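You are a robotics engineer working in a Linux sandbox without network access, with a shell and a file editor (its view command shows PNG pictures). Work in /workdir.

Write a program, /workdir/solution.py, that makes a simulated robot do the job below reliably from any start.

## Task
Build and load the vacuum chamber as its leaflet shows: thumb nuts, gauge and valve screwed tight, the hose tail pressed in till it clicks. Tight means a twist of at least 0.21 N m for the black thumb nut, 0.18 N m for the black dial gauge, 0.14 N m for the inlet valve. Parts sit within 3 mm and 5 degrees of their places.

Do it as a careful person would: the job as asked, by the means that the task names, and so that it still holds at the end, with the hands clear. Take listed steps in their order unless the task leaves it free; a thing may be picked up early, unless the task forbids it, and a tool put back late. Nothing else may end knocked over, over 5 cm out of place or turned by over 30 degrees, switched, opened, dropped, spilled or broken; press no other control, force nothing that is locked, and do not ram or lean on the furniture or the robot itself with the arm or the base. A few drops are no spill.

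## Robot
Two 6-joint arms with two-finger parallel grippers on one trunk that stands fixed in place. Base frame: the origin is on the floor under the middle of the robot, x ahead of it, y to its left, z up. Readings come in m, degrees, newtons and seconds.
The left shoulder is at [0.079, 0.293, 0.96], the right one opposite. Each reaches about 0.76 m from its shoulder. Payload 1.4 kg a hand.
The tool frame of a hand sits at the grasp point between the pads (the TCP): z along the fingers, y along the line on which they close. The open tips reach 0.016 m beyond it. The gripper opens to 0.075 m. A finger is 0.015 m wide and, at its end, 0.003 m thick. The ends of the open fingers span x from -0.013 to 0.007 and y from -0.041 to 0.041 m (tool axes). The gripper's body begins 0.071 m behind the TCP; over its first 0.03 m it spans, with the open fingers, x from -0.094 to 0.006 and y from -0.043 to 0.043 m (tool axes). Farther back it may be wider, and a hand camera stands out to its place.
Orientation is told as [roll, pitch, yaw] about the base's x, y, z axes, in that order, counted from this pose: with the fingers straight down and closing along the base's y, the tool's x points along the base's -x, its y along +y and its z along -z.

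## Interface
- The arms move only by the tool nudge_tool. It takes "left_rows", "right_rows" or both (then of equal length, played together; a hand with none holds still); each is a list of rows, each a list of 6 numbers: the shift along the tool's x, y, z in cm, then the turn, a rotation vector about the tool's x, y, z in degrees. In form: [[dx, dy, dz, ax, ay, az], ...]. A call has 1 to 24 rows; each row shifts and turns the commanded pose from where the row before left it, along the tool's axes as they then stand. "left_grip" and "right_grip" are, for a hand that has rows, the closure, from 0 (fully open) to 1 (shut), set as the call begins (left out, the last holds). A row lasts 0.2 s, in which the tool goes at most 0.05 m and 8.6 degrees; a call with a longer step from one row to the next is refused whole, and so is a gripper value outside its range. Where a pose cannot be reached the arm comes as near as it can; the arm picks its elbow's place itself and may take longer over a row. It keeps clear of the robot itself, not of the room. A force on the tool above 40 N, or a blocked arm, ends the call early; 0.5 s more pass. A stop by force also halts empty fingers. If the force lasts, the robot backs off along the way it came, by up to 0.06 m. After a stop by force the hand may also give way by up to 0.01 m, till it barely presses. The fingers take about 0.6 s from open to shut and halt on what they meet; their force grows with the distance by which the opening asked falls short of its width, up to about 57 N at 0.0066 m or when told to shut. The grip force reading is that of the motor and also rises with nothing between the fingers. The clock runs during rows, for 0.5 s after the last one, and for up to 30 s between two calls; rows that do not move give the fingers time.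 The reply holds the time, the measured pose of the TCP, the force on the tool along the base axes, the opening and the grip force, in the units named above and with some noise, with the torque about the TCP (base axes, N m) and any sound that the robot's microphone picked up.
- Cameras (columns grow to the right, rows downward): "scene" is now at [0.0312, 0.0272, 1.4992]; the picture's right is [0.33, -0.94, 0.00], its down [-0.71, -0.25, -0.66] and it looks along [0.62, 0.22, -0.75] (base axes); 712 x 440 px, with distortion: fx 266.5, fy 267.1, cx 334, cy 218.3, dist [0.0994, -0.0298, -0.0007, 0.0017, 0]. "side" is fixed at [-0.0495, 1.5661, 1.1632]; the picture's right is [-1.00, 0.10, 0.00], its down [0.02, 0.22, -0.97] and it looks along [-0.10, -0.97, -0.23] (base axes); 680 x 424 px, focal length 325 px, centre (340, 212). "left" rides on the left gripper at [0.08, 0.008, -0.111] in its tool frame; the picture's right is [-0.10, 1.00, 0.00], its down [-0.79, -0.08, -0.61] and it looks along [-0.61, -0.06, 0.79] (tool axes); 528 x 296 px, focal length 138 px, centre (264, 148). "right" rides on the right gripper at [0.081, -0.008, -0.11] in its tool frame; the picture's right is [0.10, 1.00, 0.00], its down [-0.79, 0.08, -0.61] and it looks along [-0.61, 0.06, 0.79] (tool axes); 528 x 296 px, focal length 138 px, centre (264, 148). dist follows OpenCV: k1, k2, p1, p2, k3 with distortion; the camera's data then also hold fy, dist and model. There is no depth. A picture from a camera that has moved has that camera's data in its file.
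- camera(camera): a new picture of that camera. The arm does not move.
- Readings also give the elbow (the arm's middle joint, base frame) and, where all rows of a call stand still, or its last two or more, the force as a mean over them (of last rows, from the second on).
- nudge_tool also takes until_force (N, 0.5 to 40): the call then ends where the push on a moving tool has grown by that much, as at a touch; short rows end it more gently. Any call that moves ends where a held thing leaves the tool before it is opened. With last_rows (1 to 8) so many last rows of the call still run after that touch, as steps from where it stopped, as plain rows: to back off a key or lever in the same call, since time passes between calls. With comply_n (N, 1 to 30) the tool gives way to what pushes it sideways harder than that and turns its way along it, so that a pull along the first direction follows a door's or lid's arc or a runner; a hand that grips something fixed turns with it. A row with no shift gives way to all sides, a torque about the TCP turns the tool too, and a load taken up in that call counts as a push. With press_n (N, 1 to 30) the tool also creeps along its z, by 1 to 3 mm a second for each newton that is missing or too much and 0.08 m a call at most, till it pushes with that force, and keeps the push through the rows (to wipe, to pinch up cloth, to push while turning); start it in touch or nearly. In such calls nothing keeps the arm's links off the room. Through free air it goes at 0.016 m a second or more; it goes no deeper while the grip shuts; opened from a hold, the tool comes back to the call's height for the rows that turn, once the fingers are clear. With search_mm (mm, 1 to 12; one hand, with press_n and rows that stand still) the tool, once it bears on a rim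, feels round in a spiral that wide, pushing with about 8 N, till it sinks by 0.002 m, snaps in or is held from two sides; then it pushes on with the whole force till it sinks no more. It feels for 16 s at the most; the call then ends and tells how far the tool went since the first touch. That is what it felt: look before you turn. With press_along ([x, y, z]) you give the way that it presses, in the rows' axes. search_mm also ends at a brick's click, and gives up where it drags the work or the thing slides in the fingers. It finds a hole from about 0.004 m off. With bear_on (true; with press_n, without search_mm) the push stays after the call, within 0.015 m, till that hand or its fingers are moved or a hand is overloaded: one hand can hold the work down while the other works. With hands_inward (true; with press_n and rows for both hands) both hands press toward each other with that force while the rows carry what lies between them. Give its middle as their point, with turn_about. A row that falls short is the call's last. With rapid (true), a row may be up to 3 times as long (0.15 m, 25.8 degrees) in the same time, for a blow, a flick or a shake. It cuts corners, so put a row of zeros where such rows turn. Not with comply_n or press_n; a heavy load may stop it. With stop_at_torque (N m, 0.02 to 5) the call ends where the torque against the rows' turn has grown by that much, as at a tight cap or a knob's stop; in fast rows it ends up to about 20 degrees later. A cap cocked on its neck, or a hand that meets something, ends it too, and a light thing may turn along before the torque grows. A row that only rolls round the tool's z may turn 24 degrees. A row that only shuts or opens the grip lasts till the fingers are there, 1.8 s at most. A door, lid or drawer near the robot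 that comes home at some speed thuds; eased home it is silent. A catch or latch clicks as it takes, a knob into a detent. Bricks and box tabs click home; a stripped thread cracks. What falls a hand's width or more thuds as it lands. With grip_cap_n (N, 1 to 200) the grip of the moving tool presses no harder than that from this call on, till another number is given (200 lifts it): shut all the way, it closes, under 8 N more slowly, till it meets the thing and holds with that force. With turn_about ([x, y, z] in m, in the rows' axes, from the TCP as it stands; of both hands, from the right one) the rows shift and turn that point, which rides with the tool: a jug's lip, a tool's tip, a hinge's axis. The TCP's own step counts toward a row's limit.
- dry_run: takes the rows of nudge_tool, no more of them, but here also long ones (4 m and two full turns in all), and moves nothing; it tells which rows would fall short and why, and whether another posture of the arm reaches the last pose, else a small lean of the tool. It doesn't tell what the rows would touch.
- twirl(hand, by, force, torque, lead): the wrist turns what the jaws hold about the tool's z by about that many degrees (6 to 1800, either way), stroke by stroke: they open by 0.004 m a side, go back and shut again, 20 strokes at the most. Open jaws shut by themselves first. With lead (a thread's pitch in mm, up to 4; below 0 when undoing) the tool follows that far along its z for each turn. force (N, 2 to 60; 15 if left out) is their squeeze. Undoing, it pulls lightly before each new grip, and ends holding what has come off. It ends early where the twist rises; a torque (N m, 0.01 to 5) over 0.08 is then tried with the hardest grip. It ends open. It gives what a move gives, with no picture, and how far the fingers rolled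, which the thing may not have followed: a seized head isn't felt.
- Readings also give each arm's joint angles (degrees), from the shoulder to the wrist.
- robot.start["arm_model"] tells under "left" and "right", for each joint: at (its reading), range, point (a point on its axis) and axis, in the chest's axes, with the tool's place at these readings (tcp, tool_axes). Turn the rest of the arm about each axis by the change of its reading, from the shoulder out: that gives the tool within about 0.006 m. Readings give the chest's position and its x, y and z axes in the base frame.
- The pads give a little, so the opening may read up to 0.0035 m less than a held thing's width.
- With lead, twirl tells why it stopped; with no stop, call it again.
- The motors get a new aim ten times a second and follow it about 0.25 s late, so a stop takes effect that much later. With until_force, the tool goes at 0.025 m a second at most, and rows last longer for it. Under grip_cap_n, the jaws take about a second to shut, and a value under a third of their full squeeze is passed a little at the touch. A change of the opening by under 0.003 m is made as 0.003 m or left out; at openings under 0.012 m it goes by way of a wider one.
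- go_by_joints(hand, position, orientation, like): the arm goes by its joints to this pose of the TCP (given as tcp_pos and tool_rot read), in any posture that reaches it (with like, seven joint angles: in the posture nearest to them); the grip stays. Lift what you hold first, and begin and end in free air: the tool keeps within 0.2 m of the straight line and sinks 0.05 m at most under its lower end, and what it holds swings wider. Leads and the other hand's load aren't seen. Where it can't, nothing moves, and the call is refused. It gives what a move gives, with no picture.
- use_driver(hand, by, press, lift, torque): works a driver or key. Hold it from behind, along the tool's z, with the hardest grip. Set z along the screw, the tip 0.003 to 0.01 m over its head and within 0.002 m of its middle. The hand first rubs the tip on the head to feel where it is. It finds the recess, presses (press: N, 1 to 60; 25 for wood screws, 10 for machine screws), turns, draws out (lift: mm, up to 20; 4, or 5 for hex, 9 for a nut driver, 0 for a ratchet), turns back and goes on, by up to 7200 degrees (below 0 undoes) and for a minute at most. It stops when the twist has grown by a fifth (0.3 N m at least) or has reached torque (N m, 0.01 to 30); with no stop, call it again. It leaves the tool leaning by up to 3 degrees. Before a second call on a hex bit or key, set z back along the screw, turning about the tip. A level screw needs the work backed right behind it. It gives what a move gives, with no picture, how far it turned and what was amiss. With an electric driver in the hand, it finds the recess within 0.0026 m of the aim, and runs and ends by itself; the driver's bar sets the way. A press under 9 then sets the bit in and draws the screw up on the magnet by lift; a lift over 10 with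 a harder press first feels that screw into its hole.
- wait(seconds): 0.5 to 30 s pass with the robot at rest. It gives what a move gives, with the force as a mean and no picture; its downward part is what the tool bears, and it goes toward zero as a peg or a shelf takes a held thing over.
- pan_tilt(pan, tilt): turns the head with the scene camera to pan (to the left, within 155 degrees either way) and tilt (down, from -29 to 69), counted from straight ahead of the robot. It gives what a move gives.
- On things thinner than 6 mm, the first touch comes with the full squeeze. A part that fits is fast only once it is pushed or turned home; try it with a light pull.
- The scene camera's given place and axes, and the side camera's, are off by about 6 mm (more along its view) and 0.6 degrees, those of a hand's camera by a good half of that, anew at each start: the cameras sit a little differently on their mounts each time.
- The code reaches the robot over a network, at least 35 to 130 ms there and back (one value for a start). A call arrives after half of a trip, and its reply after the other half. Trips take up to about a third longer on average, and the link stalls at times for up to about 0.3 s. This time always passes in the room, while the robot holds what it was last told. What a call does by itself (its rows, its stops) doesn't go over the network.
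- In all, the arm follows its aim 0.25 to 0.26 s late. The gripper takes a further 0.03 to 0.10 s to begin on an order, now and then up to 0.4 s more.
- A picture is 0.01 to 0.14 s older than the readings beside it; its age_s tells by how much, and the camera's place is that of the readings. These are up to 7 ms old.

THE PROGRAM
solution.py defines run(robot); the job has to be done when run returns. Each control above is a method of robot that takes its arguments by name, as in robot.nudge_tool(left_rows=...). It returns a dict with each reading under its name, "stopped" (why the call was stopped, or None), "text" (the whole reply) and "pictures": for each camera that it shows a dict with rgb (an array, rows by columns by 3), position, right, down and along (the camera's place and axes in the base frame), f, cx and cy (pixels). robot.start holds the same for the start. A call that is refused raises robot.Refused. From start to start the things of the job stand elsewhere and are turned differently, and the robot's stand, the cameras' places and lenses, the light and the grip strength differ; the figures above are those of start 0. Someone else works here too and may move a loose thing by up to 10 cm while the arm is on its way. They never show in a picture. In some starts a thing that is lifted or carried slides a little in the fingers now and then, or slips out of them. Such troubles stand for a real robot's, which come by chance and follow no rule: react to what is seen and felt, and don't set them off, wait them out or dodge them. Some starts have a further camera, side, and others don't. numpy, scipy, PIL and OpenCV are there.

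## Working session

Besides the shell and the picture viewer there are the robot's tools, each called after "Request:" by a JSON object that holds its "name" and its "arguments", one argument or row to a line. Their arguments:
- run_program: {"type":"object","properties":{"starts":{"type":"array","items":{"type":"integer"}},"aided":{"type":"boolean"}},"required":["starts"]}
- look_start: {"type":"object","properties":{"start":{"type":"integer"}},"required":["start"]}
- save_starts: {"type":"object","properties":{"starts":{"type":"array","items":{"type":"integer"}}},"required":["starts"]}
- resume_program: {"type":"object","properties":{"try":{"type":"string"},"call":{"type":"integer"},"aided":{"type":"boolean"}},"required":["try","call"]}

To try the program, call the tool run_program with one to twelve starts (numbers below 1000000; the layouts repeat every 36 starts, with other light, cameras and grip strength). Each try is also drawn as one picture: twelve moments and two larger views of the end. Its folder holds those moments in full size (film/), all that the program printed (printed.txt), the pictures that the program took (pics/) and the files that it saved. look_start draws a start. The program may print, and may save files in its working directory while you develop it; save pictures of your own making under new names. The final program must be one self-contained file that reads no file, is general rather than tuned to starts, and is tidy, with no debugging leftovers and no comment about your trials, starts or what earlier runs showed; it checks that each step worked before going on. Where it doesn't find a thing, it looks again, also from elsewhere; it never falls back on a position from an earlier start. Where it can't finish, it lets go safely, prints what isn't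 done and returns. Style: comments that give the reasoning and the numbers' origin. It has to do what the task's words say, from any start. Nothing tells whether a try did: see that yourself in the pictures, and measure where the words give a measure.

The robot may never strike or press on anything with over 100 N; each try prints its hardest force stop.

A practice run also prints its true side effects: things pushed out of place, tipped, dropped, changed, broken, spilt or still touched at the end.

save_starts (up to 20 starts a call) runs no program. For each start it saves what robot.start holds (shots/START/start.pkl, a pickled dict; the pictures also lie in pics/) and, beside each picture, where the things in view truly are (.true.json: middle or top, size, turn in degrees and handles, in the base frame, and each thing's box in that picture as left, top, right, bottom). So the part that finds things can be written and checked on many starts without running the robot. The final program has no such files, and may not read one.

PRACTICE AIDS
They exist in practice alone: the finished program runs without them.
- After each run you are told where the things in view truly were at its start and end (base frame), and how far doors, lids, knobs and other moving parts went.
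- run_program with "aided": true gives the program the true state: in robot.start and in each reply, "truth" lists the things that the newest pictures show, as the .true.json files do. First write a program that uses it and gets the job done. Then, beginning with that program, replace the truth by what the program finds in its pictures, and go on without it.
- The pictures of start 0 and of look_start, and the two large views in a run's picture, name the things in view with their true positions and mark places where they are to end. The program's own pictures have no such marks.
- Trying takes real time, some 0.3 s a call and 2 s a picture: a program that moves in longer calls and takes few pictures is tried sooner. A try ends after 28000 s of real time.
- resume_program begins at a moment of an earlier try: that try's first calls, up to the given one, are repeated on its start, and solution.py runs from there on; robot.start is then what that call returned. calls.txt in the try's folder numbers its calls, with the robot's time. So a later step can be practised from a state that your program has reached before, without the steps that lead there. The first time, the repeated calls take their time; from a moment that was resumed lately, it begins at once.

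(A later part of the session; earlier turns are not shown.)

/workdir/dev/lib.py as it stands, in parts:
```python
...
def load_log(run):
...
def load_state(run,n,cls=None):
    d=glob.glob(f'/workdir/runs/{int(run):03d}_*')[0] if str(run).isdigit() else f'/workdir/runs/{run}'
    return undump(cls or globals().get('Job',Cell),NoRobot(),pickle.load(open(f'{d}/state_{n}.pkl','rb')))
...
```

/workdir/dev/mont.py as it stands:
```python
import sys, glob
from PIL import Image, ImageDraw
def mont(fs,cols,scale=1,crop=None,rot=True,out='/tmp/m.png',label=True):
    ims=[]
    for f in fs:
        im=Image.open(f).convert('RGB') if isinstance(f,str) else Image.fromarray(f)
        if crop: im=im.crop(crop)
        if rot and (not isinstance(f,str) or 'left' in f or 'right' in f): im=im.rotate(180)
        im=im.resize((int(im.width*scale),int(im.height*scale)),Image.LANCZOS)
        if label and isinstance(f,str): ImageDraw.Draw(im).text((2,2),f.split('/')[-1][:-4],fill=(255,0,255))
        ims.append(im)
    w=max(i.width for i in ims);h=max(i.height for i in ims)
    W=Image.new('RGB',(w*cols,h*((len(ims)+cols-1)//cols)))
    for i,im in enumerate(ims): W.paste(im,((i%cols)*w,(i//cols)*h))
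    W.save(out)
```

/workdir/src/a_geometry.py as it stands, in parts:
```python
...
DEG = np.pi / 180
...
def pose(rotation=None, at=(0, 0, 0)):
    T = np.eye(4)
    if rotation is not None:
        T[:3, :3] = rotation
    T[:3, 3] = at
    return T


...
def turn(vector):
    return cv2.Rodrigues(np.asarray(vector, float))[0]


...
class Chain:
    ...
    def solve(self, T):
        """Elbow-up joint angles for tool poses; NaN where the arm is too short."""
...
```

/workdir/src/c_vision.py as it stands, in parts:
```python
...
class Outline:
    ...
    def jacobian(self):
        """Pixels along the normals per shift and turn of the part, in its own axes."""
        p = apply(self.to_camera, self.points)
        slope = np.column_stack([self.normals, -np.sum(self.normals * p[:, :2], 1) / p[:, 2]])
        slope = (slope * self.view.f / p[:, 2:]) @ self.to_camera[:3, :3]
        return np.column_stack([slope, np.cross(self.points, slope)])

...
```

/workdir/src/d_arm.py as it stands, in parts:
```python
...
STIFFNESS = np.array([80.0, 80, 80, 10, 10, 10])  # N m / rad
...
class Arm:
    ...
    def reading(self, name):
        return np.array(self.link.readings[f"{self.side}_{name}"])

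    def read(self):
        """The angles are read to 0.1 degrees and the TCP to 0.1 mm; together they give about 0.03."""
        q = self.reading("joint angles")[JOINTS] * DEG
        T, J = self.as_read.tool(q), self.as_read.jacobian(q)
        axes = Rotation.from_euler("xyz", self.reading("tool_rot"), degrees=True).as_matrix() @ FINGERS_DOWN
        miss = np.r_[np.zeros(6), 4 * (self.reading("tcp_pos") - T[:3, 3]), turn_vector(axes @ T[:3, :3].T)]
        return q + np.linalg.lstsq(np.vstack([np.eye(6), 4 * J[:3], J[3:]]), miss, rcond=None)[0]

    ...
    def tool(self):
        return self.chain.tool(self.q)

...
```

```bash
cd /workdir && cat src/k_handling.py dev/common.py dev/t4.py dev/t5.py dev/tail.py build.py
```

```text
# ---------------------------------------------------------------------------
# Handling: taking a part, bringing it over its place under both hands' cameras, setting it in.
# ---------------------------------------------------------------------------

SQUEEZE = {"ring": 8, "washer": 20, "cradle": 20, "black gasket": 20, "red gasket": 20, "blank": 25, "nut": 25,
           "sinker": 35, "gauge": 35, "valve": 35, "tube": 45}  # N; the rest take the full grip
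HOVER = 10 * MM


def lifted(T, by):
    return shifted(T, by * EZ)


def nearest_turn(T, like, symmetry):
    """T turned about its own axis, as its symmetry allows, to lie as near as it can to `like`."""
    angle = yaw_of(inverse(T) @ like)
    return T @ flat(yaw=angle - (wrapped(angle, 2 * np.pi / symmetry) if symmetry else 0))


class Moved(Failed):
    """A part was found some way from where the plan had it."""


class Handling(Cell):
    def fit(self, views, thing, spread, T=None, reaches=(4, 3, 2, 1.5, 1.5), start=None):
        return Fit(views, thing.solids, thing.T if T is None else T, spread, self.hiding(thing), reaches, start)

    def sight(self, view, thing, doubt, turns=(0,)):
        """The best fit of a standing part that may lie up to `doubt` from its place, and turned."""
        trials, others = [], self.hiding(thing)
        for angle in turns:
            T = flat(*thing.T[:3, 3], angle) @ pose(thing.T[:3, :3])
            outline = Outline(view, thing.solids, T, others)
            if len(outline.at) > 5:
                shift, merit = outline.best_slide(T, doubt)
                trials.append((merit, shifted(T, shift)))
        starts = [T for _, T in sorted(trials, key=lambda trial: -trial[0])[:3]] + [thing.T]
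        return max((self.fit([view], thing, (5, 5, 1.2, 0.4, 0.4, 5), T, (3, 3, 2, 1.5, 1.5)) for T in starts),
                   key=lambda fit: fit.match)

    def set_pose(self, thing, T):
        """Take over a part's place and yaw, for it and all that is built on it or lies on it."""
        change = flat(*T[:2, 3], 0, yaw_of(T)) @ inverse(flat(*thing.T[:2, 3], 0, yaw_of(thing.T)))
        for other in self.things:
            if other is thing or (other.fitted and thing.kind == "base"):
                other.T = change @ other.T

    def find_again(self, thing, arm, doubt=8 * MM):
        """Look at a standing part from nearby; returns its fitted pose."""
        fit = self.sight(self.look(arm), thing, doubt)
        note("  sight", thing.kind, (fit.T[:3, 3] - thing.T[:3, 3]) * 1000, wrapped(yaw_of(fit.T) - yaw_of(thing.T)) / DEG, fit.match, fit.seen)  #dev
        if fit.match < 0.35:
            raise Failed(f"the {thing.kind} is not where it was")
        self.set_pose(thing, fit.T)
        return fit.T

    def reach_for(self, arm, thing, grip, yaw, rise, side_room=SIDE_ROOM):
        """Bring the open fingers round a part."""
        held_at = flat(yaw=yaw) @ grip.T
        way = upright_ways(arm, thing.T @ held_at, rise)
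        self.make_room(arm, way)
        arm.set_opening(grip.width + 2 * side_room)
        self.go(arm, way[-1])
        T = self.find_again(thing, arm, 25 * MM if thing.kind in PAINT else 10 * MM)
        frame = inverse(held_at) @ pose(at=held_at[:3, 3])  # level, at the TCP
        arm.move(arm.hover(frame, T @ held_at @ frame, 10 * MM), 0.012)
        T = self.find_again(thing, arm)
        goal = flat(*T[:3, 3], yaw_of(T)) @ held_at @ frame
        arm.trim(frame, goal, 0.8 * MM)
        arm.sink(np.zeros(3), goal[2, 3])
        note("  at grasp", (arm.tool[:3, 3] - goal[:3, 3]) * 1000, turn_vector(arm.tool @ frame @ inverse(goal)) / DEG)  #dev
        return flat(*T[:3, 3], yaw_of(T)) @ flat(yaw=yaw)

    def close_on(self, arm, thing, grip):
        arm.grip(0, 7, grip_cap_n=SQUEEZE.get(thing.kind, 200))
        note("  opening", arm.opening * 1000, arm.reading("finger_force"))  #dev
        # The pads give by up to 3.5 mm; a curved wall reads 2 mm thicker than it is.
        if not max(grip.width - 4 * MM, 1 * MM) < arm.opening < grip.width + 4 * MM:
            raise Failed(f"the fingers closed to {arm.opening / MM:.1f} mm on the {thing.kind}")

    def take(self, plan, thing, rise):
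        arm, grip = plan.arm, plan.grip
        T = self.reach_for(arm, thing, grip, plan.yaws[0], rise)
        before = arm.tool
        self.close_on(arm, thing, grip)
        # The closing fingers centre the part between them.
        in_hand = inverse(before) @ T
        in_hand[1, 3] = inverse(grip.T)[1, 3]
        arm.held, arm.in_hand, arm.grasp = thing, in_hand, grip
        arm.move(lifted(arm.tool, rise), 0.008)
        self.check_hold(arm)

    def check_hold(self, arm):
        """See how the part sits in the fingers."""
        thing, view = arm.held, self.look(arm)
        fit = self.fit([view], thing, (1.5, 1.5, 1.2, 2.5, 2.5, 2.5), arm.tool @ arm.in_hand)
        note("  hold", (fit.T[:3, 3] - thing.T[:3, 3]) * 1000, turn_vector(fit.T @ inverse(thing.T)) / DEG, fit.match, fit.seen, arm.opening * 1000, (arm.aim - arm.read()) / DEG)  #dev
        if arm.opening < 1 * MM or arm.opening < arm.grasp.width - 5 * MM:
            raise Failed(f"the {thing.kind} has left the fingers")
        if fit.match > 0.3:
            arm.in_hand = inverse(arm.tool) @ fit.T
        return view

    # ----- the other hand as a second eye

    def watch(self, worker, postures, points):
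        """Put the other hand's camera where it sees these points well, across the worker's line of sight."""
        arm, random, count = self.other(worker), np.random.default_rng(0), 6000
        middle = points.mean(0)
        around_z, up, far, aside, lean, roll = random.uniform(
            [-180 * DEG, 10 * DEG, 0.10, -60 * DEG, 20 * DEG, -25 * DEG],
            [180 * DEG, 50 * DEG, 0.32, 60 * DEG, 85 * DEG, 25 * DEG], (count, 6)).T
        poses = np.tile(np.eye(4), (count, 1, 1))
        poses[:, :3, :3] = about(2, around_z + np.pi + aside) @ about(1, -lean) @ about(2, roll) @ FINGERS_DOWN
        poses[:, :3, 3] = (middle + far[:, None] * (about(2, around_z) @ about(1, -up))[..., 0]
                           - poses[:, :3, :3] @ arm.mount[:3, 3])
        q = np.vstack([arm.q, arm.chain.solve(poses)])
        stay = np.arange(len(q)) == 0
        able = arm.room(q) > 3 * DEG
        q, stay = q[able], stay[able]
        cameras = arm.chain.tool(q) @ arm.mount
        seen = (points - cameras[:, None, :3, 3]) @ cameras[:, :3, :3]
        slopes = seen[..., :2] / np.maximum(seen[..., 2:], 0.01)
        # The picture spans slopes of 1.9 by 1.07; its own fingers fill the half with y over 0.
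        inside = (np.abs(slopes[..., 0]) < 1.7) & (slopes[..., 1] > -0.98) & (slopes[..., 1] < -0.08)
        sight, own_sight = (unit(middle - T[..., :3, 3]) for T in (cameras, worker.chain.tool(postures[0]) @ worker.mount))
        merit = inside.mean(1) ** 2 * norm(np.cross(sight, own_sight)) / (norm(seen.mean(1)) + 0.05) * (1 + 0.3 * stay)
        some = np.argsort(-merit)[:500]
        some = some[Space(arm, self.standing(), worker, postures).clearance(q[some], arm.opening) > 0.015][:80]
        tool = worker.chain.tool(postures[0])
        hiding = [(hand_solids(worker.opening, worker.chain.sign), tool)] + [
            (t.solids, t.T) for t in self.standing() if t.kind in ("base", "lid", "gauge", "valve", "blank", "sinker")
            and norm(t.T[:2, 3] - middle[:2]) < 0.25]
        for k in some:
            shown = np.ones(len(points), bool)
            for solids, T in hiding:
                there, eye = apply(inverse(T), points), apply(inverse(T), cameras[k, :3, 3])
                for solid in solids:
                    shown &= solid.clear or ~solid.hides(there, eye)
            merit[k] *= shown.mean()
        for k in sorted(some, key=lambda k: -merit[k])[:5]:
            try:
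                note("  watch", merit[k], stay[k], (cameras[k, :3, 3] - middle) * 1000)  #dev
                return stay[k] or self.go(arm, q[k], may_park=False)
            except Failed:
                continue

    def anchored(self, view):
        """Correct a view's pose so that it shows the chamber at its known place; returns the correction."""
        base = self.one("base")
        anchors = [base] + [lid for lid in self.all("lid") if lid.fitted]
        solids = [solid.moved(inverse(base.T) @ t.T) for t in anchors for solid in t.solids]
        fit = Fit([view], solids, base.T, (3, 3, 2, 0.35, 0.35, 0.6), self.hiding(*anchors), (5, 4, 3, 2, 1.5, 1.5))
        correction = base.T @ inverse(fit.T) if fit.match > 0.3 else np.eye(4)
        note("    anchor", view.arm.side, (fit.T[:3, 3] - base.T[:3, 3]) * 1000, turn_vector(fit.T @ inverse(base.T)) / DEG, fit.match, fit.seen)  #dev
        view.T = correction @ view.T
        return correction

    def sight_seat(self, arm, seat, views):
        """See how the held part and its seat lie; returns the seat's mouth as the arm reads it."""
        thing, target, base = arm.held, seat.target, self.one("base")
        correction = [self.anchored(view) for view in views][0]
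        if target is not base and len(views) > 1:
            others = self.hiding(target, *[t for t in (base, self.one("lid")) if target.kind in ("rod", "port")])
            fit = Fit(views, target.solids, target.T, (1, 1, 0.5, 0.3, 0.3, 1), others, (2.5, 2, 1.5, 1.5))
            note("    target", (fit.T[:3, 3] - target.T[:3, 3]) * 1000, fit.match, fit.seen)  #dev
            target.T = fit.T if fit.match > 0.3 else target.T
        fit = self.fit(views, thing, (1.5, 1.5, 1.5, 1.5, 1.5, 1.5), correction @ arm.tool @ arm.in_hand)
        change = inverse(arm.in_hand) @ inverse(correction @ arm.tool) @ fit.T  #dev
        note("    held", change[:3, 3] * 1000, turn_vector(change) / DEG, fit.match, fit.seen)  #dev
        if fit.match < 0.25:
            raise Failed(f"the {thing.kind} is not seen in the fingers")
        arm.in_hand = inverse(correction @ arm.tool) @ fit.T
        mouth = inverse(correction) @ lifted(target.T @ seat.at, seat.entry)
        return nearest_turn(mouth, arm.tool @ arm.in_hand, thing.symmetry if seat.lever else 0)

    def line_up(self, arm, seat):
        """Bring the held part to a few millimetres over its seat's mouth, and return that."""
        for attempt in range(5):
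            mouth = self.sight_seat(arm, seat, [self.look(arm), self.look(self.other(arm))])
            miss = arm.landing_miss(arm.in_hand, mouth)
            above = (arm.tool @ arm.in_hand)[2, 3] - mouth[2, 3]
            landed = arm.chain.tool(arm.swung(arm.q, arm.in_hand[:3, 3], mouth[2, 3])) @ arm.in_hand
            askew = tilt_of(inverse(mouth) @ landed)
            note("    miss", miss[:2] * 1000, miss[2] / DEG, "askew", askew / DEG, "above", above * 1000)  #dev
            if norm(miss[:2]) > 6 * MM or abs(miss[2]) > 3 * DEG or askew > 2.2 * DEG or not 0 < above < 18 * MM:
                arm.move(arm.hover(arm.in_hand, mouth, HOVER), 0.004)
            elif norm(miss * [1, 1, seat.lever]) < 2 * MM and above < 7 * MM:
                break
            arm.trim(arm.in_hand, mouth, 0.7 * MM, seat.lever)
            arm.sink(arm.in_hand[:3, 3], mouth[2, 3] + 4 * MM, 1)
        return mouth

    # ----- setting in and letting go

    def feel_in(self, arm, seat, mouth, pecks=14):
        """Sink the part into the mouth. While it stands on the rim, peck where the hole most likely is."""
        point, depth = arm.in_hand[:3, 3], min(4 * MM, seat.entry - seat.drop)
        random, scale = np.random.default_rng(0), np.array([1, 1, seat.lever])
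        # The cameras place a hole to about 0.5 mm, now and then to 1.2.
        holes = random.normal(size=(600, 3)) * random.choice([0.5, 0.5, 1.2], (600, 1)) * MM * [1, 1, 0.5 * (seat.lever > 0)]
        odds, near = np.ones(len(holes)), np.exp(-cdist(holes, holes, "sqeuclidean") / (2 * seat.play ** 2))
        arm.trim(arm.in_hand, mouth, max(0.3 * MM, seat.play / 3), seat.lever)
        arm.sink(point, mouth[2, 3] - depth, 2)
        for _ in range(pecks):
            under = mouth[2, 3] - (arm.tool @ arm.in_hand)[2, 3]
            at = -arm.landing_miss(arm.in_hand, mouth) * scale
            note("    under", under * 1000, "at", at * 1000)  #dev
            if under > min(2 * MM, depth - 1.5 * MM):
                return True
            odds *= 1 - 0.8 * np.exp(-(norm(holes - at) / seat.play) ** 4)
            step = holes[np.argmax(near @ odds)] - at
            arm.jog(arm.in_hand, step / np.maximum(scale, 1e-6), seat.lever, 0.2 * MM, peck=True)
        return False

    def set_in(self, arm, seat):
        for _ in range(3):
            mouth = self.line_up(arm, seat)
            checkpoint(self, "lined up " + arm.held.kind)  #dev
            if self.feel_in(arm, seat, mouth):
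                break
            arm.move(arm.hover(arm.in_hand, mouth, HOVER), 0.004)
        else:
            raise Failed(f"the {arm.held.kind} does not go into its seat")
        goal = lifted(mouth, -seat.entry)
        if seat.entry - seat.drop > 4 * MM:
            down = None if seat.drop else np.r_[-2 * EZ, 0, 0, 0]
            arm.move(lifted(goal, seat.drop) @ inverse(arm.in_hand), 0.003, push=down, at=arm.in_hand[:3, 3])
            note("    down", ((arm.tool @ arm.in_hand)[:3, 3] - goal[:3, 3]) * 1000, turn_vector(arm.tool @ arm.in_hand @ inverse(goal)) / DEG)  #dev
        return goal

    def let_go(self, arm, T, rise, side_room):
        thing, width = arm.held, arm.grasp.width
        arm.rest()
        arm.grip(width + 2 * side_room, 4)
        thing.T, arm.held = T, None
        arm.move(lifted(arm.tool, rise), 0.008)

    def fetch(self, thing, seat):
        place = seat.target.T @ seat.at
        plan = best_plan(self.arms, thing, [
            (thing.T, thing.yaws(), seat.lift, SIDE_ROOM, self.standing()),
            (lifted(place, seat.drop), thing.yaws(), seat.rise - seat.drop, seat.side_room, self.standing([thing]))])
        if not plan.arm:
            raise Failed(f"no way to bring the {thing.kind} to its place")
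        arm = plan.arm
        note("PLAN", thing.kind, arm.side, plan.cost, plan.grip.lean / DEG, np.array(plan.yaws) / DEG)  #dev
        self.take(plan, thing, seat.lift)
        checkpoint(self, "took " + thing.kind)  #dev
        mouth = lifted(place @ flat(yaw=plan.yaws[1]), seat.entry)
        way = upright_ways(arm, mouth @ inverse(arm.in_hand), seat.rise - seat.entry)
        self.make_room(arm, way)
        self.go(arm, way[-1], 0.02)
        self.watch(arm, way, apply(mouth, thing.corners[::max(len(thing.corners) // 12, 1)] * [1, 1, 0.3]))
        mouth = self.sight_seat(arm, seat, [self.look(arm)])
        arm.move(arm.hover(arm.in_hand, mouth, HOVER), 0.006)
        checkpoint(self, "over " + thing.kind)  #dev
        return arm

    def install(self, thing, seat, arm=None):
        arm = arm or self.fetch(thing, seat)
        goal = self.set_in(arm, seat)
        T = nearest_turn(seat.target.T @ seat.at, goal, thing.symmetry)
        self.let_go(arm, T, max(seat.rise - seat.drop, 0.03), seat.side_room)
        views = [self.look(arm), self.look(self.other(arm))]
        for view in views:
            self.anchored(view)
        fit = self.fit(views, thing, (3, 3, 3, 3, 3, 3))
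        note("  SITS", thing.kind, (fit.T[:3, 3] - T[:3, 3]) * 1000, turn_vector(fit.T @ inverse(T)) / DEG, fit.match, fit.seen)  #dev
        thing.fitted = True
        checkpoint(self, "done " + thing.kind)  #dev


class Seat:
    """Where a part goes: `at` in the target's axes. Heights over that, in mm: `entry`, where it first meets
    what guides it; `rise`, from where it comes straight down; `drop`, where it is let go."""

    def __init__(self, target, at, entry, rise, play, lever=0, drop=0, lift=30, side_room=4):
        self.target, self.at = target, pose(at=np.array(at) * MM)
        self.entry, self.rise, self.play, self.lever, self.drop, self.lift, self.side_room = (
            np.array([entry, rise, play, lever, drop, lift, side_room]) * MM)
def retry(c,thing,seat,stop=False):
    for k in range(3):
        try:
            arm=c.fetch(thing,seat); break
        except Failed as e:
            note('FAILED',e)
            for a in c.arms:
                if a.held: a.held=None; a.grip(.05)
            if thing.kind in PAINT: c.locate(thing)
    if not stop: c.install(thing,seat,arm)
    return arm
def _t(robot):
    c=restore(Handling,robot); l,r=c.arms; link=c.link
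    def wr(a): return np.r_[a.reading('contact_force'),a.reading('moment')]
    base=c.one('base'); G=l.tool; push=np.zeros(6); last=push.copy(); push[0]=-13; push[5]=.3
    for k in range(1,7):
        goal=shifted(G,-.015*k*EX); lag=goal[:3,3]-l.tool[:3,3]
        l.follow(l.timed(l.line(goal,shifted(goal,.015*EX)),.004),push=np.array([last,push]))
        lag=goal[:3,3]-l.tool[:3,3]; ang=turn_vector(goal@inverse(l.tool))
        note('drag',push,lag*1000,ang/DEG,wr(l),l.opening*1000); last=push.copy(); push[:2]+=250*lag[:2]; push[5]+=5*ang[2]
    l.rest(3); l.grip(.014); 
    base.T=shifted(base.T,(l.tool[:3,3]-G[:3,3])*[1,1,0]); l.move(lifted(l.tool,.04)); c.find_again(base,l); l.move(lifted(l.tool,.12),.012); c.find_again(base,l); note(fmt(base.T)); checkpoint(c,'dragged')
run=guarded(_t)
def _t(robot):
    c=restore(Handling,robot); l,r=c.arms; base=c.one('base')
    for w,at in zip(c.all('washer'),RODS):
        rod=Thing('rod',base.T@pose(at=np.r_[at,ROD_TOP]*MM))
        retry(c,w,Seat(rod,(0,0,-23),23,40,.45,drop=4.5,lift=20))
run=guarded(_t)
import pickle, time, traceback, base64, zlib, io
np.set_printoptions(precision=2,suppress=True,linewidth=200)
LOG=[]; NOTES=[]; STATE=None; CALLS=[0]; T0=time.time()
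def _slim(r):
    r={k:v for k,v in r.items() if k not in('arm_model',) and not (k=='text' and len(LOG)==0)}
    if r.get('pictures'): r['pictures']={c:{k:v for k,v in p.items() if k!='rgb'} for c,p in r['pictures'].items()}
    return r
def _call(self,name,**arguments):
    if not LOG: LOG.append(dict(name='start',n=CALLS[0],args={},reply=_slim(self.robot.start)))
    try: reply=getattr(self.robot,name)(**arguments)
    except self.robot.Refused as refusal:
        CALLS[0]+=1; note('REFUSED',name,str(refusal)[:200]); raise Failed(f"{name} was refused: {refusal}") from None
    CALLS[0]+=1; LOG.append(dict(name=name,n=CALLS[0],args=arguments,reply=_slim(reply),wall=time.time()-T0))
    extra=[l for l in reply.get('text','').split('\n') if l and not l.startswith(('clock','left_','right_','chest','head','left joints','right joints'))]
    if extra and name!='camera': note('   ~',' | '.join(extra)[:400])
    self.readings.update(reply); return reply
Link.call=_call
def note(*a):
    NOTES.append(f'{CALLS[0]:4d} '+' '.join(f'{x:.2f}' if isinstance(x,float) else str(x) for x in a))
    with open('notes.txt','a') as f: f.write(NOTES[-1]+'\n')
def save_log(): pickle.dump(LOG,open('log.pkl','wb'))
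def guarded(f):
    def run(robot):
        try: f(robot)
        except Exception: note(traceback.format_exc()); print(traceback.format_exc()[-700:])
        finally: note('wall',time.time()-T0,'cpu',time.process_time()); save_log()
    return run
ARM_DEFAULTS={"grasp":None}
def dump(cell):
    d={k:v for k,v in cell.__dict__.items() if k not in('link','arms','things','survey_views') and isinstance(v,(int,float,str,list,dict,tuple,np.ndarray,type(None)))}
    ix=lambda t: None if t is None else cell.things.index(t)
    return dict(cell=d,n=CALLS[0],readings=_slim(cell.link.readings),things=[{k:v for k,v in t.__dict__.items() if k not in('solids','body','corners','bounds','symmetry')} for t in cell.things],
        arms=[{**{k:v for k,v in a.__dict__.items() if k not in('link','chain','as_read','held','grasp')},'root':a.chain.root,'held':ix(a.held),'grasp':getattr(a,'grasp',None) and a.grasp.__dict__} for a in cell.arms])
def checkpoint(cell,label=''):
    pickle.dump(dump(cell),open(f'state_{CALLS[0]}.pkl','wb')); note('CHECKPOINT',label,'wall',round(time.time()-T0),'clock',cell.link.readings.get('clock')); save_log()
def undump(cls,robot,d):
    cell=cls.__new__(cls); cell.__dict__.update(d['cell']); cell.link=Link(robot); cell.link.readings={**d['readings'],**cell.link.readings}; CALLS[0]=d['n']; cell.things=[]; cell.arms=[]
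    for t in d['things']: cell.things.append(Thing(t['kind'],t['T'])); cell.things[-1].__dict__.update(t)
    for a in d['arms']:
        a=dict(a); arm=Arm.__new__(Arm); arm.link=cell.link; arm.chain=Chain(a['side']); arm.as_read=Chain(a['side']); arm.chain.root=a.pop('root'); arm.__dict__.update(globals().get('ARM_DEFAULTS',{})); arm.__dict__.update(a)
        arm.held=None if a['held'] is None else cell.things[a['held']]
        if a['grasp']: arm.grasp=Grip.__new__(Grip); arm.grasp.__dict__.update(a['grasp'])
        cell.arms.append(arm)
    return cell
def restore(cls,robot):
    return undump(cls,robot,pickle.loads(zlib.decompress(base64.b64decode(STATE)))) if STATE else None
def fmt(T): return f'{np.round(T[:3,3]*1000,1)} yaw {yaw_of(T)/DEG:.1f} tilt {tilt_of(T)/DEG:.1f}'
"""python build.py [final | dev] [extra.py] [--state file.pkl]"""
import sys, glob, re, base64, zlib
args=sys.argv[1:]; final='final' in args
text=''.join(open(f).read() for f in sorted(glob.glob('/workdir/src/*.py')))
if final:
    text=''.join(l for l in text.splitlines(True) if not l.rstrip().endswith('#dev'))
else:
    text+='\n'+open('/workdir/dev/tail.py').read()
    if '--state' in args:
        text+='\nSTATE=%r\n'%base64.b64encode(zlib.compress(open(args[args.index('--state')+1],'rb').read()))
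    for a in args:
        if a.endswith('.py'): text+='\n'+open(a).read()
compile(text,'solution.py','exec'); open('/workdir/solution.py','w').write(text); print(len(text.splitlines()),'lines')
```

```bash
cd /workdir && cat dev/lib.py && cat runs/024_start0/notes.txt | head -50 && ls runs/023_start0 | head -50; cat runs/023_start0/notes.txt | cut -c1-220 | head -120
```

```text
"""dev: loads src/*.py into one namespace and adds offline helpers"""
import glob, pickle, sys, os, json
sys.path.insert(0,'/workdir/dev')
for _f in sorted(glob.glob('/workdir/src/*.py')): exec(compile(open(_f).read(),_f,'exec'))
from mont import mont
np.set_printoptions(precision=3,suppress=True,linewidth=170)
def read_tool(s,h): return pose(Rotation.from_euler('xyz',s[h+'_tool_rot'],degrees=True).as_matrix()@FINGERS_DOWN,s[h+'_tcp_pos'])
def draw(v,items,scale=3,boxsize=None,centre=None,masked=True,rot=False,col=(255,0,255)):
    im=cv2.resize(v.rgb,None,fx=scale,fy=scale,interpolation=cv2.INTER_CUBIC); U=[np.zeros((0,2))]
    for m,T in items:
        o=Outline(v,m,T,[i for i in items if i[0] is not m and not isinstance(i[0][0],Wire)],masked); U.append(o.at)
        for u in (o.at+.5)*scale-.5: cv2.circle(im,(int(round(u[0])),int(round(u[1]))),0 if scale<7 else 1,col,-1)
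    if boxsize is not None:
        U=np.vstack(U); c=v.project(np.array(centre)) if centre is not None else (U.min(0)+U.max(0))/2 if len(U) else v.middle
        bw,bh=(boxsize,boxsize) if np.isscalar(boxsize) else boxsize
        x0=int(np.clip(c[0]*scale-bw/2,0,im.shape[1]-bw)); y0=int(np.clip(c[1]*scale-bh/2,0,im.shape[0]-bh)); im=im[y0:y0+bh,x0:x0+bw]
    return np.ascontiguousarray(im[::-1,::-1] if rot else im)
def shape_fit(views,poses,make,P,free,reach=1.5,iters=4,spread=(1,1,1,.2,.2,.2),masked=True,others=(),quiet=False):
    """shape parameters (mm) and one pose per view, each held toward its start"""
    P0=list(poses); W=np.diag(1/(np.array(spread)*np.repeat([MM,DEG],3))**2)
    for it in range(iters):
        nf=len(free); H=np.zeros((nf,nf)); bb=np.zeros(nf); st=[]; ss=0;sw=0
        for v,To,Tp in zip(views,poses,P0):
            mk=(lambda P: make(P,v)) if make.__code__.co_argcount==2 else make
            o=Outline(v,mk(P),To,others,masked); eye=inverse(o.to_camera)[:3,3]; Js=[]
            if len(o.at)<6: st.append((np.zeros((6,6)),np.zeros((6,nf)),np.zeros(6))); continue
            for k in free:
                X2=np.vstack([c for s in mk({**P,k:P[k]+1e-4}) for c in s.curves(eye)])[:,:3]
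                Js.append(((o.pixels(X2[o.shown])-o.at)*o.normals).sum(1)/1e-4 if len(X2)==len(o.shown) else np.zeros(len(o.at)))
            Js=np.stack(Js,1); d,w=o.measure(reach); w=o.weights*w/(1+(d/(reach*.5))**2)**2/.25; J=o.jacobian(); back=inverse(To)@Tp
            A=np.linalg.inv(J.T@(J*w[:,None])+W); B=J.T@(Js*w[:,None]); c=J.T@(w*d)+W@np.r_[back[:3,3],turn_vector(back)]
            H+=Js.T@(Js*w[:,None])-B.T@A@B; bb+=Js.T@(w*d)-B.T@A@c; st.append((A,B,c)); ss+=(w*d*d).sum(); sw+=w.sum()
        x=np.linalg.solve(H+np.eye(nf)*.3,bb)
        P={**P,**{k:P[k]+dx for k,dx in zip(free,x)}}; poses=[To@nudged(A@(c-B@x)) for To,(A,B,c) in zip(poses,st)]
    if not quiet: print({k:round(float(P[k]),2) for k in free},'rms',round(np.sqrt(ss/sw),3))
    return P,poses
def ortho(V,To,z,ext,res=.25,centre=(0,0),mode='median',hide=None):
    xs=np.arange(-ext,ext,res)+res/2; X=np.stack(np.meshgrid(xs+centre[0],-xs+centre[1]),-1); X=np.dstack([X,np.full(X.shape[:2],z)])*MM; out=[]
    for k,v in enumerate(V):
        T=To[k] if isinstance(To,list) else To
        uv=v.project(apply(T,X)); im=sample(v.rgb,uv).astype(np.float32); im[~v.usable(uv)]=np.nan; out.append(im)
    import warnings; warnings.simplefilter('ignore')
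    return np.nan_to_num((np.nanmedian if mode=='median' else np.nanmean)(out,0)).clip(0,255).astype(np.uint8)
def ticks(im,x0,y1,res,step=10):
    h,w=im.shape[:2]; im=np.ascontiguousarray(im)
    for x in np.arange(np.ceil(x0/step)*step,x0+w*res,step): u=int((x-x0)/res); cv2.line(im,(u,0),(u,8),(255,0,255)); cv2.putText(im,f'{x:.0f}',(u-8,20),0,.35,(255,0,255))
    for y in np.arange(np.floor(y1/step)*step,y1-h*res,-step): u=int((y1-y)/res); cv2.line(im,(0,u),(8,u),(255,0,255)); cv2.putText(im,f'{y:.0f}',(10,u+4),0,.35,(255,0,255))
    return im
class FakeLink:
    def __init__(s,start): s.readings=dict(start); s.pic=None
    def call(s,name,**k): return {'pictures':s.pic}
def replay(run,start=None):
    """arms and views of a logged run"""
    L=pickle.load(open(f'/workdir/runs/{run}/log.pkl','rb'))
    st=L[0]['start'] if 'start' in L[0] else pickle.load(open(f'/workdir/shots/{start}/start.pkl','rb'))
    link=FakeLink(st); arms={h:Arm(link,h) for h in ('left','right')}; V=[]
    for i,l in enumerate(L):
        if l['name']=='camera':
            c=l['args']['camera']; link.readings.update(l['state']); link.pic=l['pics']
            V.append(arms[c].look() if c in arms else View(l['pics'][c])); V[-1].index=i; V[-1].state=l['state']
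    return L,arms,V
def load1():
    """start 1 close-ups (009) and base views (006), bundle adjusted"""
    L,arms,V=replay('009_start1',1); L6,_,V6=replay('006_start1',1)
    cal,P,P6=pickle.load(open('/workdir/runs/009_start1/cal.pkl','rb'))
    for h in arms: arms[h].offsets,arms[h].mount=cal[h]
    for v,T in zip(V+V6,P+P6): v.T=T
    return arms,V,V6
def sideview(v,T,xr,zr,res=.25,y=0,step=None):
    """picture resampled on the plane y=const of frame T (mm)"""
    xs=np.arange(xr[0],xr[1],res)+res/2; zs=np.arange(zr[1],zr[0],-res)-res/2
    X,Z=np.meshgrid(xs,zs); P=np.dstack([X,0*X+y,Z])*MM
    uv=v.project(apply(T,P)); im=sample(v.rgb,uv); im[~v.usable(uv)]=0
    return ticks(im,xr[0],zr[1],res,step or (10 if res<.6 else 50))
def facing(v,x,y,z=.74):
    """frame at (x,y,z) whose -y points to the camera"""
    d=np.array([x,y])-v.T[:2,3]; return flat(x,y,z,np.arctan2(d[1],d[0])-np.pi/2)
def top(V,T,z,ext,res=.25,centre=(0,0),mode='median'): return ticks(ortho(V,T,z,ext,res,centre,mode),centre[0]-ext,centre[1]+ext,res)
def show(ims,cols,scale=1,out='/tmp/m.png'): mont([np.ascontiguousarray(i) for i in ims],cols,scale,rot=False,out=out)
def nearest(V,p,n,margin=12):
    vs=[v for v in V if v.arm and v.usable(v.project(np.array(p))+np.array([[0,0],[margin,0],[-margin,0],[0,margin],[0,-margin]])).all()]
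    return sorted(vs,key=lambda v:apply(inverse(v.T),p)[2])[:n]
def measure_part(V,make,P,T,free,n=12,others=(),h=.01,spread=(4,4,3,.5,.5,3),reaches=(4,3,2,1.5,1.5),masked=True):
    vs=nearest(V,T[:3,3]+h*EZ,n)
    for i in range(2):
        f=Fit(vs,make(P),T,spread,others,reaches=reaches if i==0 else (2,1.5),start=None if i==0 else f.T)
        P,poses=shape_fit(vs,[f.T]*len(vs),make,P,free,reach=2 if i==0 else 1.5,iters=4,spread=(1,1,1,.2,.2,.2),others=others,quiet=i==0)
    print('  at',f.T[:3,3]*1000,'yaw',yaw_of(f.T)/DEG,'tilt',tilt_of(f.T)/DEG,'match',round(f.match,2),len(vs))
    return P,vs,poses
from PIL import Image
def load_log(run):
    d=glob.glob(f'/workdir/runs/{int(run):03d}_*')[0] if str(run).isdigit() else f'/workdir/runs/{run}'
    L=pickle.load(open(d+'/log.pkl','rb')); state={}
    fs={c:sorted(glob.glob(d+f'/pics/*_{c}.png'),key=lambda f:int(os.path.basename(f).split('_')[0])) for c in ('left','right','scene','side')}
    for l in L:
        state={**state,**l['reply']}; l['state']=state
        for c,p in (l['reply'].get('pictures') or {}).items():
            if fs[c]: p['file']=fs[c].pop(0)
    return L
def with_rgb(pics): return {c:{**p,'rgb':np.array(Image.open(p['file']).convert('RGB'))} for c,p in pics.items() if 'file' in p}
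def log_views(L,cal=None):
    link=FakeLink({**L[0]['reply'],'pictures':with_rgb(L[0]['reply']['pictures'])}); arms={h:Arm(link,h) for h in ('left','right')}; V=[]
    if cal:
        for h in arms: arms[h].offsets,arms[h].mount,arms[h].chain.root=cal[h]
    for l in L:
        if l['name']=='camera':
            c=l['args']['camera']; link.readings.update(l['state']); link.pic=with_rgb(l['reply']['pictures'])
            V.append(arms[c].look() if c in arms else View(link.pic[c])); V[-1].n=l['n']; V[-1].state=l['state']
    return arms,V
KIND={'chamber base':'base','flat black gasket':'black gasket','red rim gasket':'red gasket','clear chamber tube':'tube','white blank cradle':'cradle','steel sinker weight':'sinker','chamber lid':'lid','maple pen blank':'blank','wide steel washer':'washer','blue sealing ring':'ring','black thumb nut':'nut'}
def truth(s):
    out={}
    for f in glob.glob(f'/workdir/shots/{s}/pics/*.true.json'):
        for t in json.load(open(f))['things']:
            k=KIND.get(t['name'],t['name']); T=flat(*t['centre'][:2],t['foot_top_z'][0],t['yaw']*DEG)
            if k=='lid': T=T@flat(0,-.0125,0)
            if not any(norm(T[:3,3]-U[:3,3])<.005 for U in out.get(k,[])): out.setdefault(k,[]).append(T)
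    return out
exec(open('/workdir/dev/tail.py').read().replace('Link.call=_call',''))
def note(*a): print(*[f'{x:.2f}' if isinstance(x,float) else x for x in a])
def checkpoint(*a): pass
class NoRobot: start={}
def load_state(run,n,cls=None):
    d=glob.glob(f'/workdir/runs/{int(run):03d}_*')[0] if str(run).isdigit() else f'/workdir/runs/{run}'
    return undump(cls or globals().get('Job',Cell),NoRobot(),pickle.load(open(f'{d}/state_{n}.pkl','rb')))
def view_at(L,c,n):
    l=[l for l in L if l['n']==n and l['name']=='camera'][0]; side=l['args']['camera']
    c.link.readings.update(l['state']); pics=with_rgb(l['reply']['pictures']); c.link.call=lambda *a,**k:{'pictures':pics}
    v=c.look({a.side:a for a in c.arms}.get(side)); v.n=n; return v
def cams(L): return [(l['n'],l['args']['camera'][0]) for l in L if l['name']=='camera']
def crop(v,p,scale=8,size=(640,480),items=(),rot=True):
    return draw(v,list(items),scale,size,np.array(p),rot=rot)
 507 PLAN washer left 0.79 24.00 [120. 150.]
 510    ~ left hand out of reach, approached as far as the arm can: row 8 (row 8: joint 1 at its end (1 is at the shoulder); short by 0.012 m and 2.0 degrees)
 512   sight washer [0. 0. 0.] 0.00 0.00 0.00
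 512 FAILED the washer is not where it was
 512 PLAN washer left 0.79 24.00 [120. 150.]
 513 REFUSED nudge_tool row 1 steps farther than a row can; nothing moved
 513 FAILED nudge_tool was refused: row 1 steps farther than a row can; nothing moved
 513 PLAN washer left 0.79 24.00 [120. 150.]
 514 REFUSED nudge_tool row 1 steps farther than a row can; nothing moved
 514 FAILED nudge_tool was refused: row 1 steps farther than a row can; nothing moved
 514 Traceback (most recent call last):
  File "solution.py", line 1991, in run
    try: f(robot)
         ~^^^^^^^
  File "solution.py", line 2034, in _t
    retry(c,w,Seat(rod,(0,0,-23),23,40,.45,drop=4.5,lift=20))
    ~~~~~^^^^^^^^^^^^^^^^^^^^^^^^^^^^^^^^^^^^^^^^^^^^^^^^^^^^
  File "solution.py", line 2027, in retry
    if not stop: c.install(thing,seat,arm)
                                      ^^^
UnboundLocalError: cannot access local variable 'arm' where it is not associated with a value

 514 wall 268.59 cpu 9.37
calls.txt
film
film.png
log.pkl
notes.txt
pics
printed.txt
solution.py
state_390.pkl
state_398.pkl
state_407.pkl
state_416.pkl
state_427.pkl
state_444.pkl
state_450.pkl
state_461.pkl
state_474.pkl
state_483.pkl
state_490.pkl
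state_492.pkl
state_507.pkl
 371 PLAN tube left 0.80 30.00 [100. 150.]
 374   sight tube [26.28  8.81  0.33] 0.00 0.13 0.97
 374 FAILED the tube is not where it was
 379   located tube [679.8 317.4 739.9] yaw 0.0 tilt 0.0 0.62
 379 PLAN tube left 1.30 42.00 [100. 150.]
 381   sight tube [0.75 1.73 0.16] 0.00 0.59 0.91
 383   sight tube [-0.46  0.8   0.11] 0.00 0.60 0.93
 387   at grasp [-0.05 -0.49  0.68] [0.48 0.53 0.76]
 388   opening 6.30 50.9
 390   hold [-0.94  0.66 -0.61] [ 0.77  0.51 -0.02] 0.76 0.87 6.30 [ 0.09 -2.1   0.1  -2.11 -0.09  0.67]
 390 CHECKPOINT took tube wall 29 clock 643.10
 392   watch 3.46 False [  33.97 -202.39   86.96]
 396     anchor left [ 0.89  1.94 -1.77] [-0.18 -0.56 -0.53] 0.56 0.25
 396     held [-0.52 -0.99 -0.59] [-0.33  0.24 -0.  ] 0.43 0.87
 398 CHECKPOINT over tube wall 61 clock 672.10
 400     anchor left [1.33 1.48 0.12] [-0.28  0.24  0.28] 0.78 0.54
 400     anchor right [-1.12  4.04  2.47] [0.32 1.01 0.09] 0.72 0.60
 400     held [0.72 0.42 0.54] [ 0.13 -0.98 -0.  ] 0.31 0.74
 400     miss [3.11 0.18] 0.00 askew 1.55 above 6.73
 407     anchor left [ 0.77  0.46 -0.13] [-0.44  0.23  0.23] 0.83 0.55
 407     anchor right [-1.08  3.87  2.53] [0.22 1.   0.06] 0.71 0.60
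 407     held [0.28 0.09 0.35] [-0.1   0.24 -0.  ] 0.32 0.74
 407     miss [ 0.12 -0.59] -0.01 askew 1.90 above 4.33
 407 CHECKPOINT lined up tube wall 70 clock 678.70
 409     under 3.71 at [ 0.07  0.16 -0.  ]
 410     down [-0.69  1.76  1.33] [ 0.03 -0.22  0.46]
 416     anchor left [ 1.73  2.97 -3.28] [-0.37 -0.19 -0.55] 0.74 0.24
 416     anchor right [-0.93  3.57  2.11] [0.78 1.22 0.16] 0.72 0.61
 416   SITS tube [-2.01 -2.64  1.97] [ 0.3   0.85 -0.  ] 0.49 0.54
 416 CHECKPOINT done tube wall 88 clock 694.00
 416 PLAN red gasket left 1.36 42.00 [120.   0.]
 418   sight red gasket [0.68 3.63 1.69] -0.00 0.97 0.98
 420   sight red gasket [-0.32  0.84  1.8 ] -0.00 0.98 0.82
 424   at grasp [-0.61  0.64 -0.53] [0.85 0.42 0.8 ]
 425   opening 12.70 17.0
 427   hold [0.38 0.24 0.2 ] [ 0.28  0.22 -0.  ] 0.98 0.68 12.70 [-0.18 -1.38  0.5  -0.16  0.15 -0.05]
 427 CHECKPOINT took red gasket wall 105 clock 715.00
 428    ~ stopped in row 7 (left hand): the held thing left the tool; the commanded pose is now the measured one
 428 FAILED the left arm was stopped: stopped in row 7 (left hand): the held thing left the tool; the commanded pose is now the measured one
 434   located red gasket [657.1 447.  740. ] yaw 0.0 tilt 0.0 0.98
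 434 PLAN red gasket left 1.06 36.00 [120.   0.]
 436   sight red gasket [1.56 2.55 0.59] -0.00 0.98 0.94
 438   sight red gasket [-0.31  1.89  0.78] -0.00 0.97 0.91
 441   at grasp [ 0.18  0.3  -0.62] [0.92 0.36 0.49]
 442   opening 12.00 18.8
 444   hold [-0.1   0.34  0.17] [ 0.48  0.19 -0.01] 0.97 0.71 11.90 [-0.14 -0.39 -1.37  0.53  0.09 -0.  ]
 444 CHECKPOINT took red gasket wall 133 clock 753.60
 446   watch 3.23 False [ -10.22 -166.35  113.68]
 449     anchor left [0.22 1.95 0.01] [-0.12  0.59  0.26] 0.84 0.46
 449     held [-0.33 -0.18  0.02] [ 0.08  0.25 -0.  ] 0.95 0.71
 450 CHECKPOINT over red gasket wall 157 clock 774.70
 452     anchor left [ 0.86  1.97 -0.13] [-0.07  0.59  0.29] 0.68 0.51
 452     anchor right [2.43 2.55 1.24] [ 0.77 -0.93 -0.13] 0.57 0.44
 452     target [-1.03  0.5   1.33] 0.38 0.63
 452     held [0.68 0.17 0.25] [-0.21 -0.5  -0.  ] 0.60 0.87
 452     miss [-1.2 -1.1] 0.01 askew 0.56 above 7.39
 461     anchor left [ 0.94  1.15 -0.76] [-0.7   0.26  0.36] 0.72 0.52
 461     anchor right [2.42 2.56 1.24] [ 0.85 -0.93 -0.13] 0.56 0.44
 461     target [-0.41 -0.59 -0.13] 0.26 0.53
 461     held [-0.32 -0.28 -0.19] [ 0.03  0.13 -0.  ] 0.63 0.85
 461     miss [-0.96  1.09] 0.00 askew 0.52 above 2.85
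 461 CHECKPOINT lined up red gasket wall 168 clock 783.20
 468     under 4.63 at [0.84 0.78 0.  ]
 469     down [-0.13  1.24  0.7 ] [ 0.04 -0.11  0.19]
 474     anchor left [0.53 2.54 0.07] [0.07 0.57 0.14] 0.78 0.37
 474     anchor right [2.44 2.64 1.21] [ 0.92 -0.93 -0.09] 0.56 0.44
 474   SITS red gasket [-0.56  1.83 -0.06] [-0.13  0.01  0.  ] 0.66 0.94
 474 CHECKPOINT done red gasket wall 191 clock 799.40
 474 PLAN lid right 0.87 30.00 [0. 0.]
 476   sight lid [ 2.36 -0.53  0.23] -0.01 0.96 0.80
 478   sight lid [ 0.83 -1.33  0.14] -0.15 0.96 0.79
 480   at grasp [-0.7   0.79 -1.47] [-0.3   0.13  0.1 ]
 481   opening 26.70 57.0
 483   hold [-0.06  0.25 -0.21] [0.41 0.38 0.03] 0.90 0.72 26.70 [-0.05 -2.34 -1.63 -1.2  -0.92  0.07]
 483 CHECKPOINT took lid wall 204 clock 813.50
 486   watch 3.43 False [-154.7   144.45   56.59]
 489     anchor right [2.46 2.51 3.22] [ 0.68  0.7  -0.26] 0.88 0.32
 489     held [-0.21  0.27 -0.36] [-0.04  0.17  0.09] 0.68 0.72
 490 CHECKPOINT over lid wall 235 clock 836.60
 492     anchor right [3.05 2.81 3.98] [ 0.64  0.71 -0.21] 0.88 0.30
 492     anchor left [ 3.61 -0.71 -1.82] [ 0.14 -0.26  0.78] 0.65 0.12
 492     held [ 0.28 -0.2   0.36] [-0.04  0.01 -0.1 ] 0.51 0.84
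 492     miss [ 1.39 -0.06] 0.32 askew 0.37 above 6.46
 492 CHECKPOINT lined up lid wall 236 clock 836.60
 500     under 0.14 at [ 0.13 -0.03  0.11]
 501     under 6.13 at [-0.81 -0.01 -0.15]
 502     down [-1.67 -0.69 -0.61] [-0.08  0.39  0.04]
 507     anchor right [1.16 3.41 1.99] [ 1.15  0.48 -0.26] 0.82 0.29
 507     anchor left [ 5.52 -3.67 -2.09] [ 0.07 -0.1   0.46] 0.63 0.13
 507   SITS lid [-0.28  1.04  0.61] [0.49 0.27 0.56] 0.73 0.78
 507 CHECKPOINT done lid wall 274 clock 857.90
 507 wall 273.53 cpu 8.38
```

```bash
cd /workdir && cat > /tmp/a.py <<'E'
exec(open('/workdir/dev/lib.py').read())
L=load_log(23); c=load_state(20,371,Handling); arms={a.side:a for a in c.arms}
cmd={s:a.as_read.tool(a.aim) for s,a in arms.items()}; out=[]
for l in L[1:]:
    c.link.readings.update(l['state'])
    if l['name']!='nudge_tool': continue
    s='left' if 'left_rows' in l['args'] else 'right'; a=arms[s]
    for r in l['args'][s+'_rows']: cmd[s]=cmd[s]@pose(turn(np.array(r[3:])*DEG),np.array(r[:3])/100)
    if l['reply']['stopped']: cmd[s]=a.as_read.tool(a.read())
    aim=a.as_read.solve(cmd[s]); q=a.read(); w=np.r_[a.reading('contact_force'),a.reading('moment')]
    out.append(np.r_[(aim-q)/DEG,(-w@a.as_read.jacobian(q)/STIFFNESS)/DEG])
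out=np.array(out); d=out[:,:6]-out[:,6:]
print(d.mean(0),d.std(0),np.abs(d).max(0)); print(out[::8].round(2))
print([l['reply']['text'] for l in L if l['name']=='nudge_tool'][3])
E
python /tmp/a.py; ls start0/pics
```

```text
[-0.05  0.07 -0.33 -0.02  0.   -0.01] [0.26 0.71 0.58 2.24 0.69 0.36] [0.75 2.51 1.91 6.09 1.86 1.01]
[[ 0.01  0.95 -0.45  0.64  0.48  0.35 -0.21 -0.6  -0.95 -5.45  0.49 -0.2 ]
 [-0.05  0.2   0.1  -0.29  0.28  0.33  0.19  0.09  0.2   1.4  -0.3   0.21]
 [ 0.29  1.44  0.58 -0.89 -0.85 -0.95  0.06 -0.02 -0.   -0.09 -0.29 -0.15]
 [-0.04 -0.76 -0.43 -2.05 -0.25  0.75  0.19 -0.65 -0.39 -0.93 -1.06  0.46]
 [-0.13 -0.16  0.62 -0.38  0.14  0.04 -0.51  0.33  0.29  1.37  1.02 -0.07]
 [-0.   -0.    0.   -0.    0.   -0.   -0.22  0.2   0.35  2.24  0.54 -0.23]
 [-0.09  0.54 -0.7   0.2   0.2   0.07  0.06  0.19 -0.05 -1.11 -0.41  0.03]
 [-0.2  -0.18 -0.61 -0.11 -0.16 -0.05 -0.01 -0.19 -0.1  -0.1  -0.1   0.13]
 [-0.27 -0.03 -0.67  0.04 -0.01 -0.02  0.02 -0.14 -0.1  -0.23 -0.13  0.24]
 [-0.18 -0.11 -0.56 -0.1  -0.03 -0.03 -0.19  0.04 -0.08 -0.64  0.35  0.06]
 [-0.05 -2.34 -1.63 -1.2  -0.92  0.07 -0.08 -1.    0.07  4.12 -0.94  0.66]
 [-0.16 -1.5  -1.28 -2.39 -0.31  0.09  0.09 -1.24 -1.11 -4.47 -0.53  0.24]
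 [-0.65  0.93  0.23 -2.07 -1.09 -0.86 -0.27 -0.15 -0.02  0.18  0.77 -0.4 ]]
clock: 621.8
left_tcp_pos: [0.2525, 0.5489, 1.0525]
left_tool_rot: [-1.4, -22.5, 52.6]
left_contact_force: [-0.6, 0.2, -0.7]
left_mean force: [-0.38, -0.18, -0.55]
left_moment: [0.03, -0.01, -0.03]
left_opening: 0.0217
left_finger_force: 0.0
left_joint angles: [-53.0, 0.0, 0.0, 88.3, 69.2, 88.5, -0.4]
left_elbow: [0.0719, 0.3158, 1.2239]
right_tcp_pos: [0.2311, -0.5666, 1.0638]
right_tool_rot: [-1.5, -27.5, -54.3]
right_contact_force: [0.8, -0.4, -1.0]
right_mean force: [0.86, -0.3, -0.73]
right_moment: [-0.01, -0.02, -0.01]
right_opening: 0.0286
right_finger_force: 0.0
right_joint angles: [-56.8, -3.6, 0.0, 90.4, 65.6, 90.3, -2.2]
right_elbow: [0.0619, -0.3029, 1.223]
right joints allow a turn about the tool's z of: [130.0, -120.0]
chest position: [0.0002, -0.0001, 0.9601]
chest axes: [[1.0, 0.0, 0.0], [0.0, 1.0, 0.0], [0.0, 0.0, 1.0]]
head pan, tilt: [4.1, 55.0]
000_left.json
000_left.png
000_right.json
000_right.png
000_scene.json
000_scene.png
000_side.json
000_side.png
```

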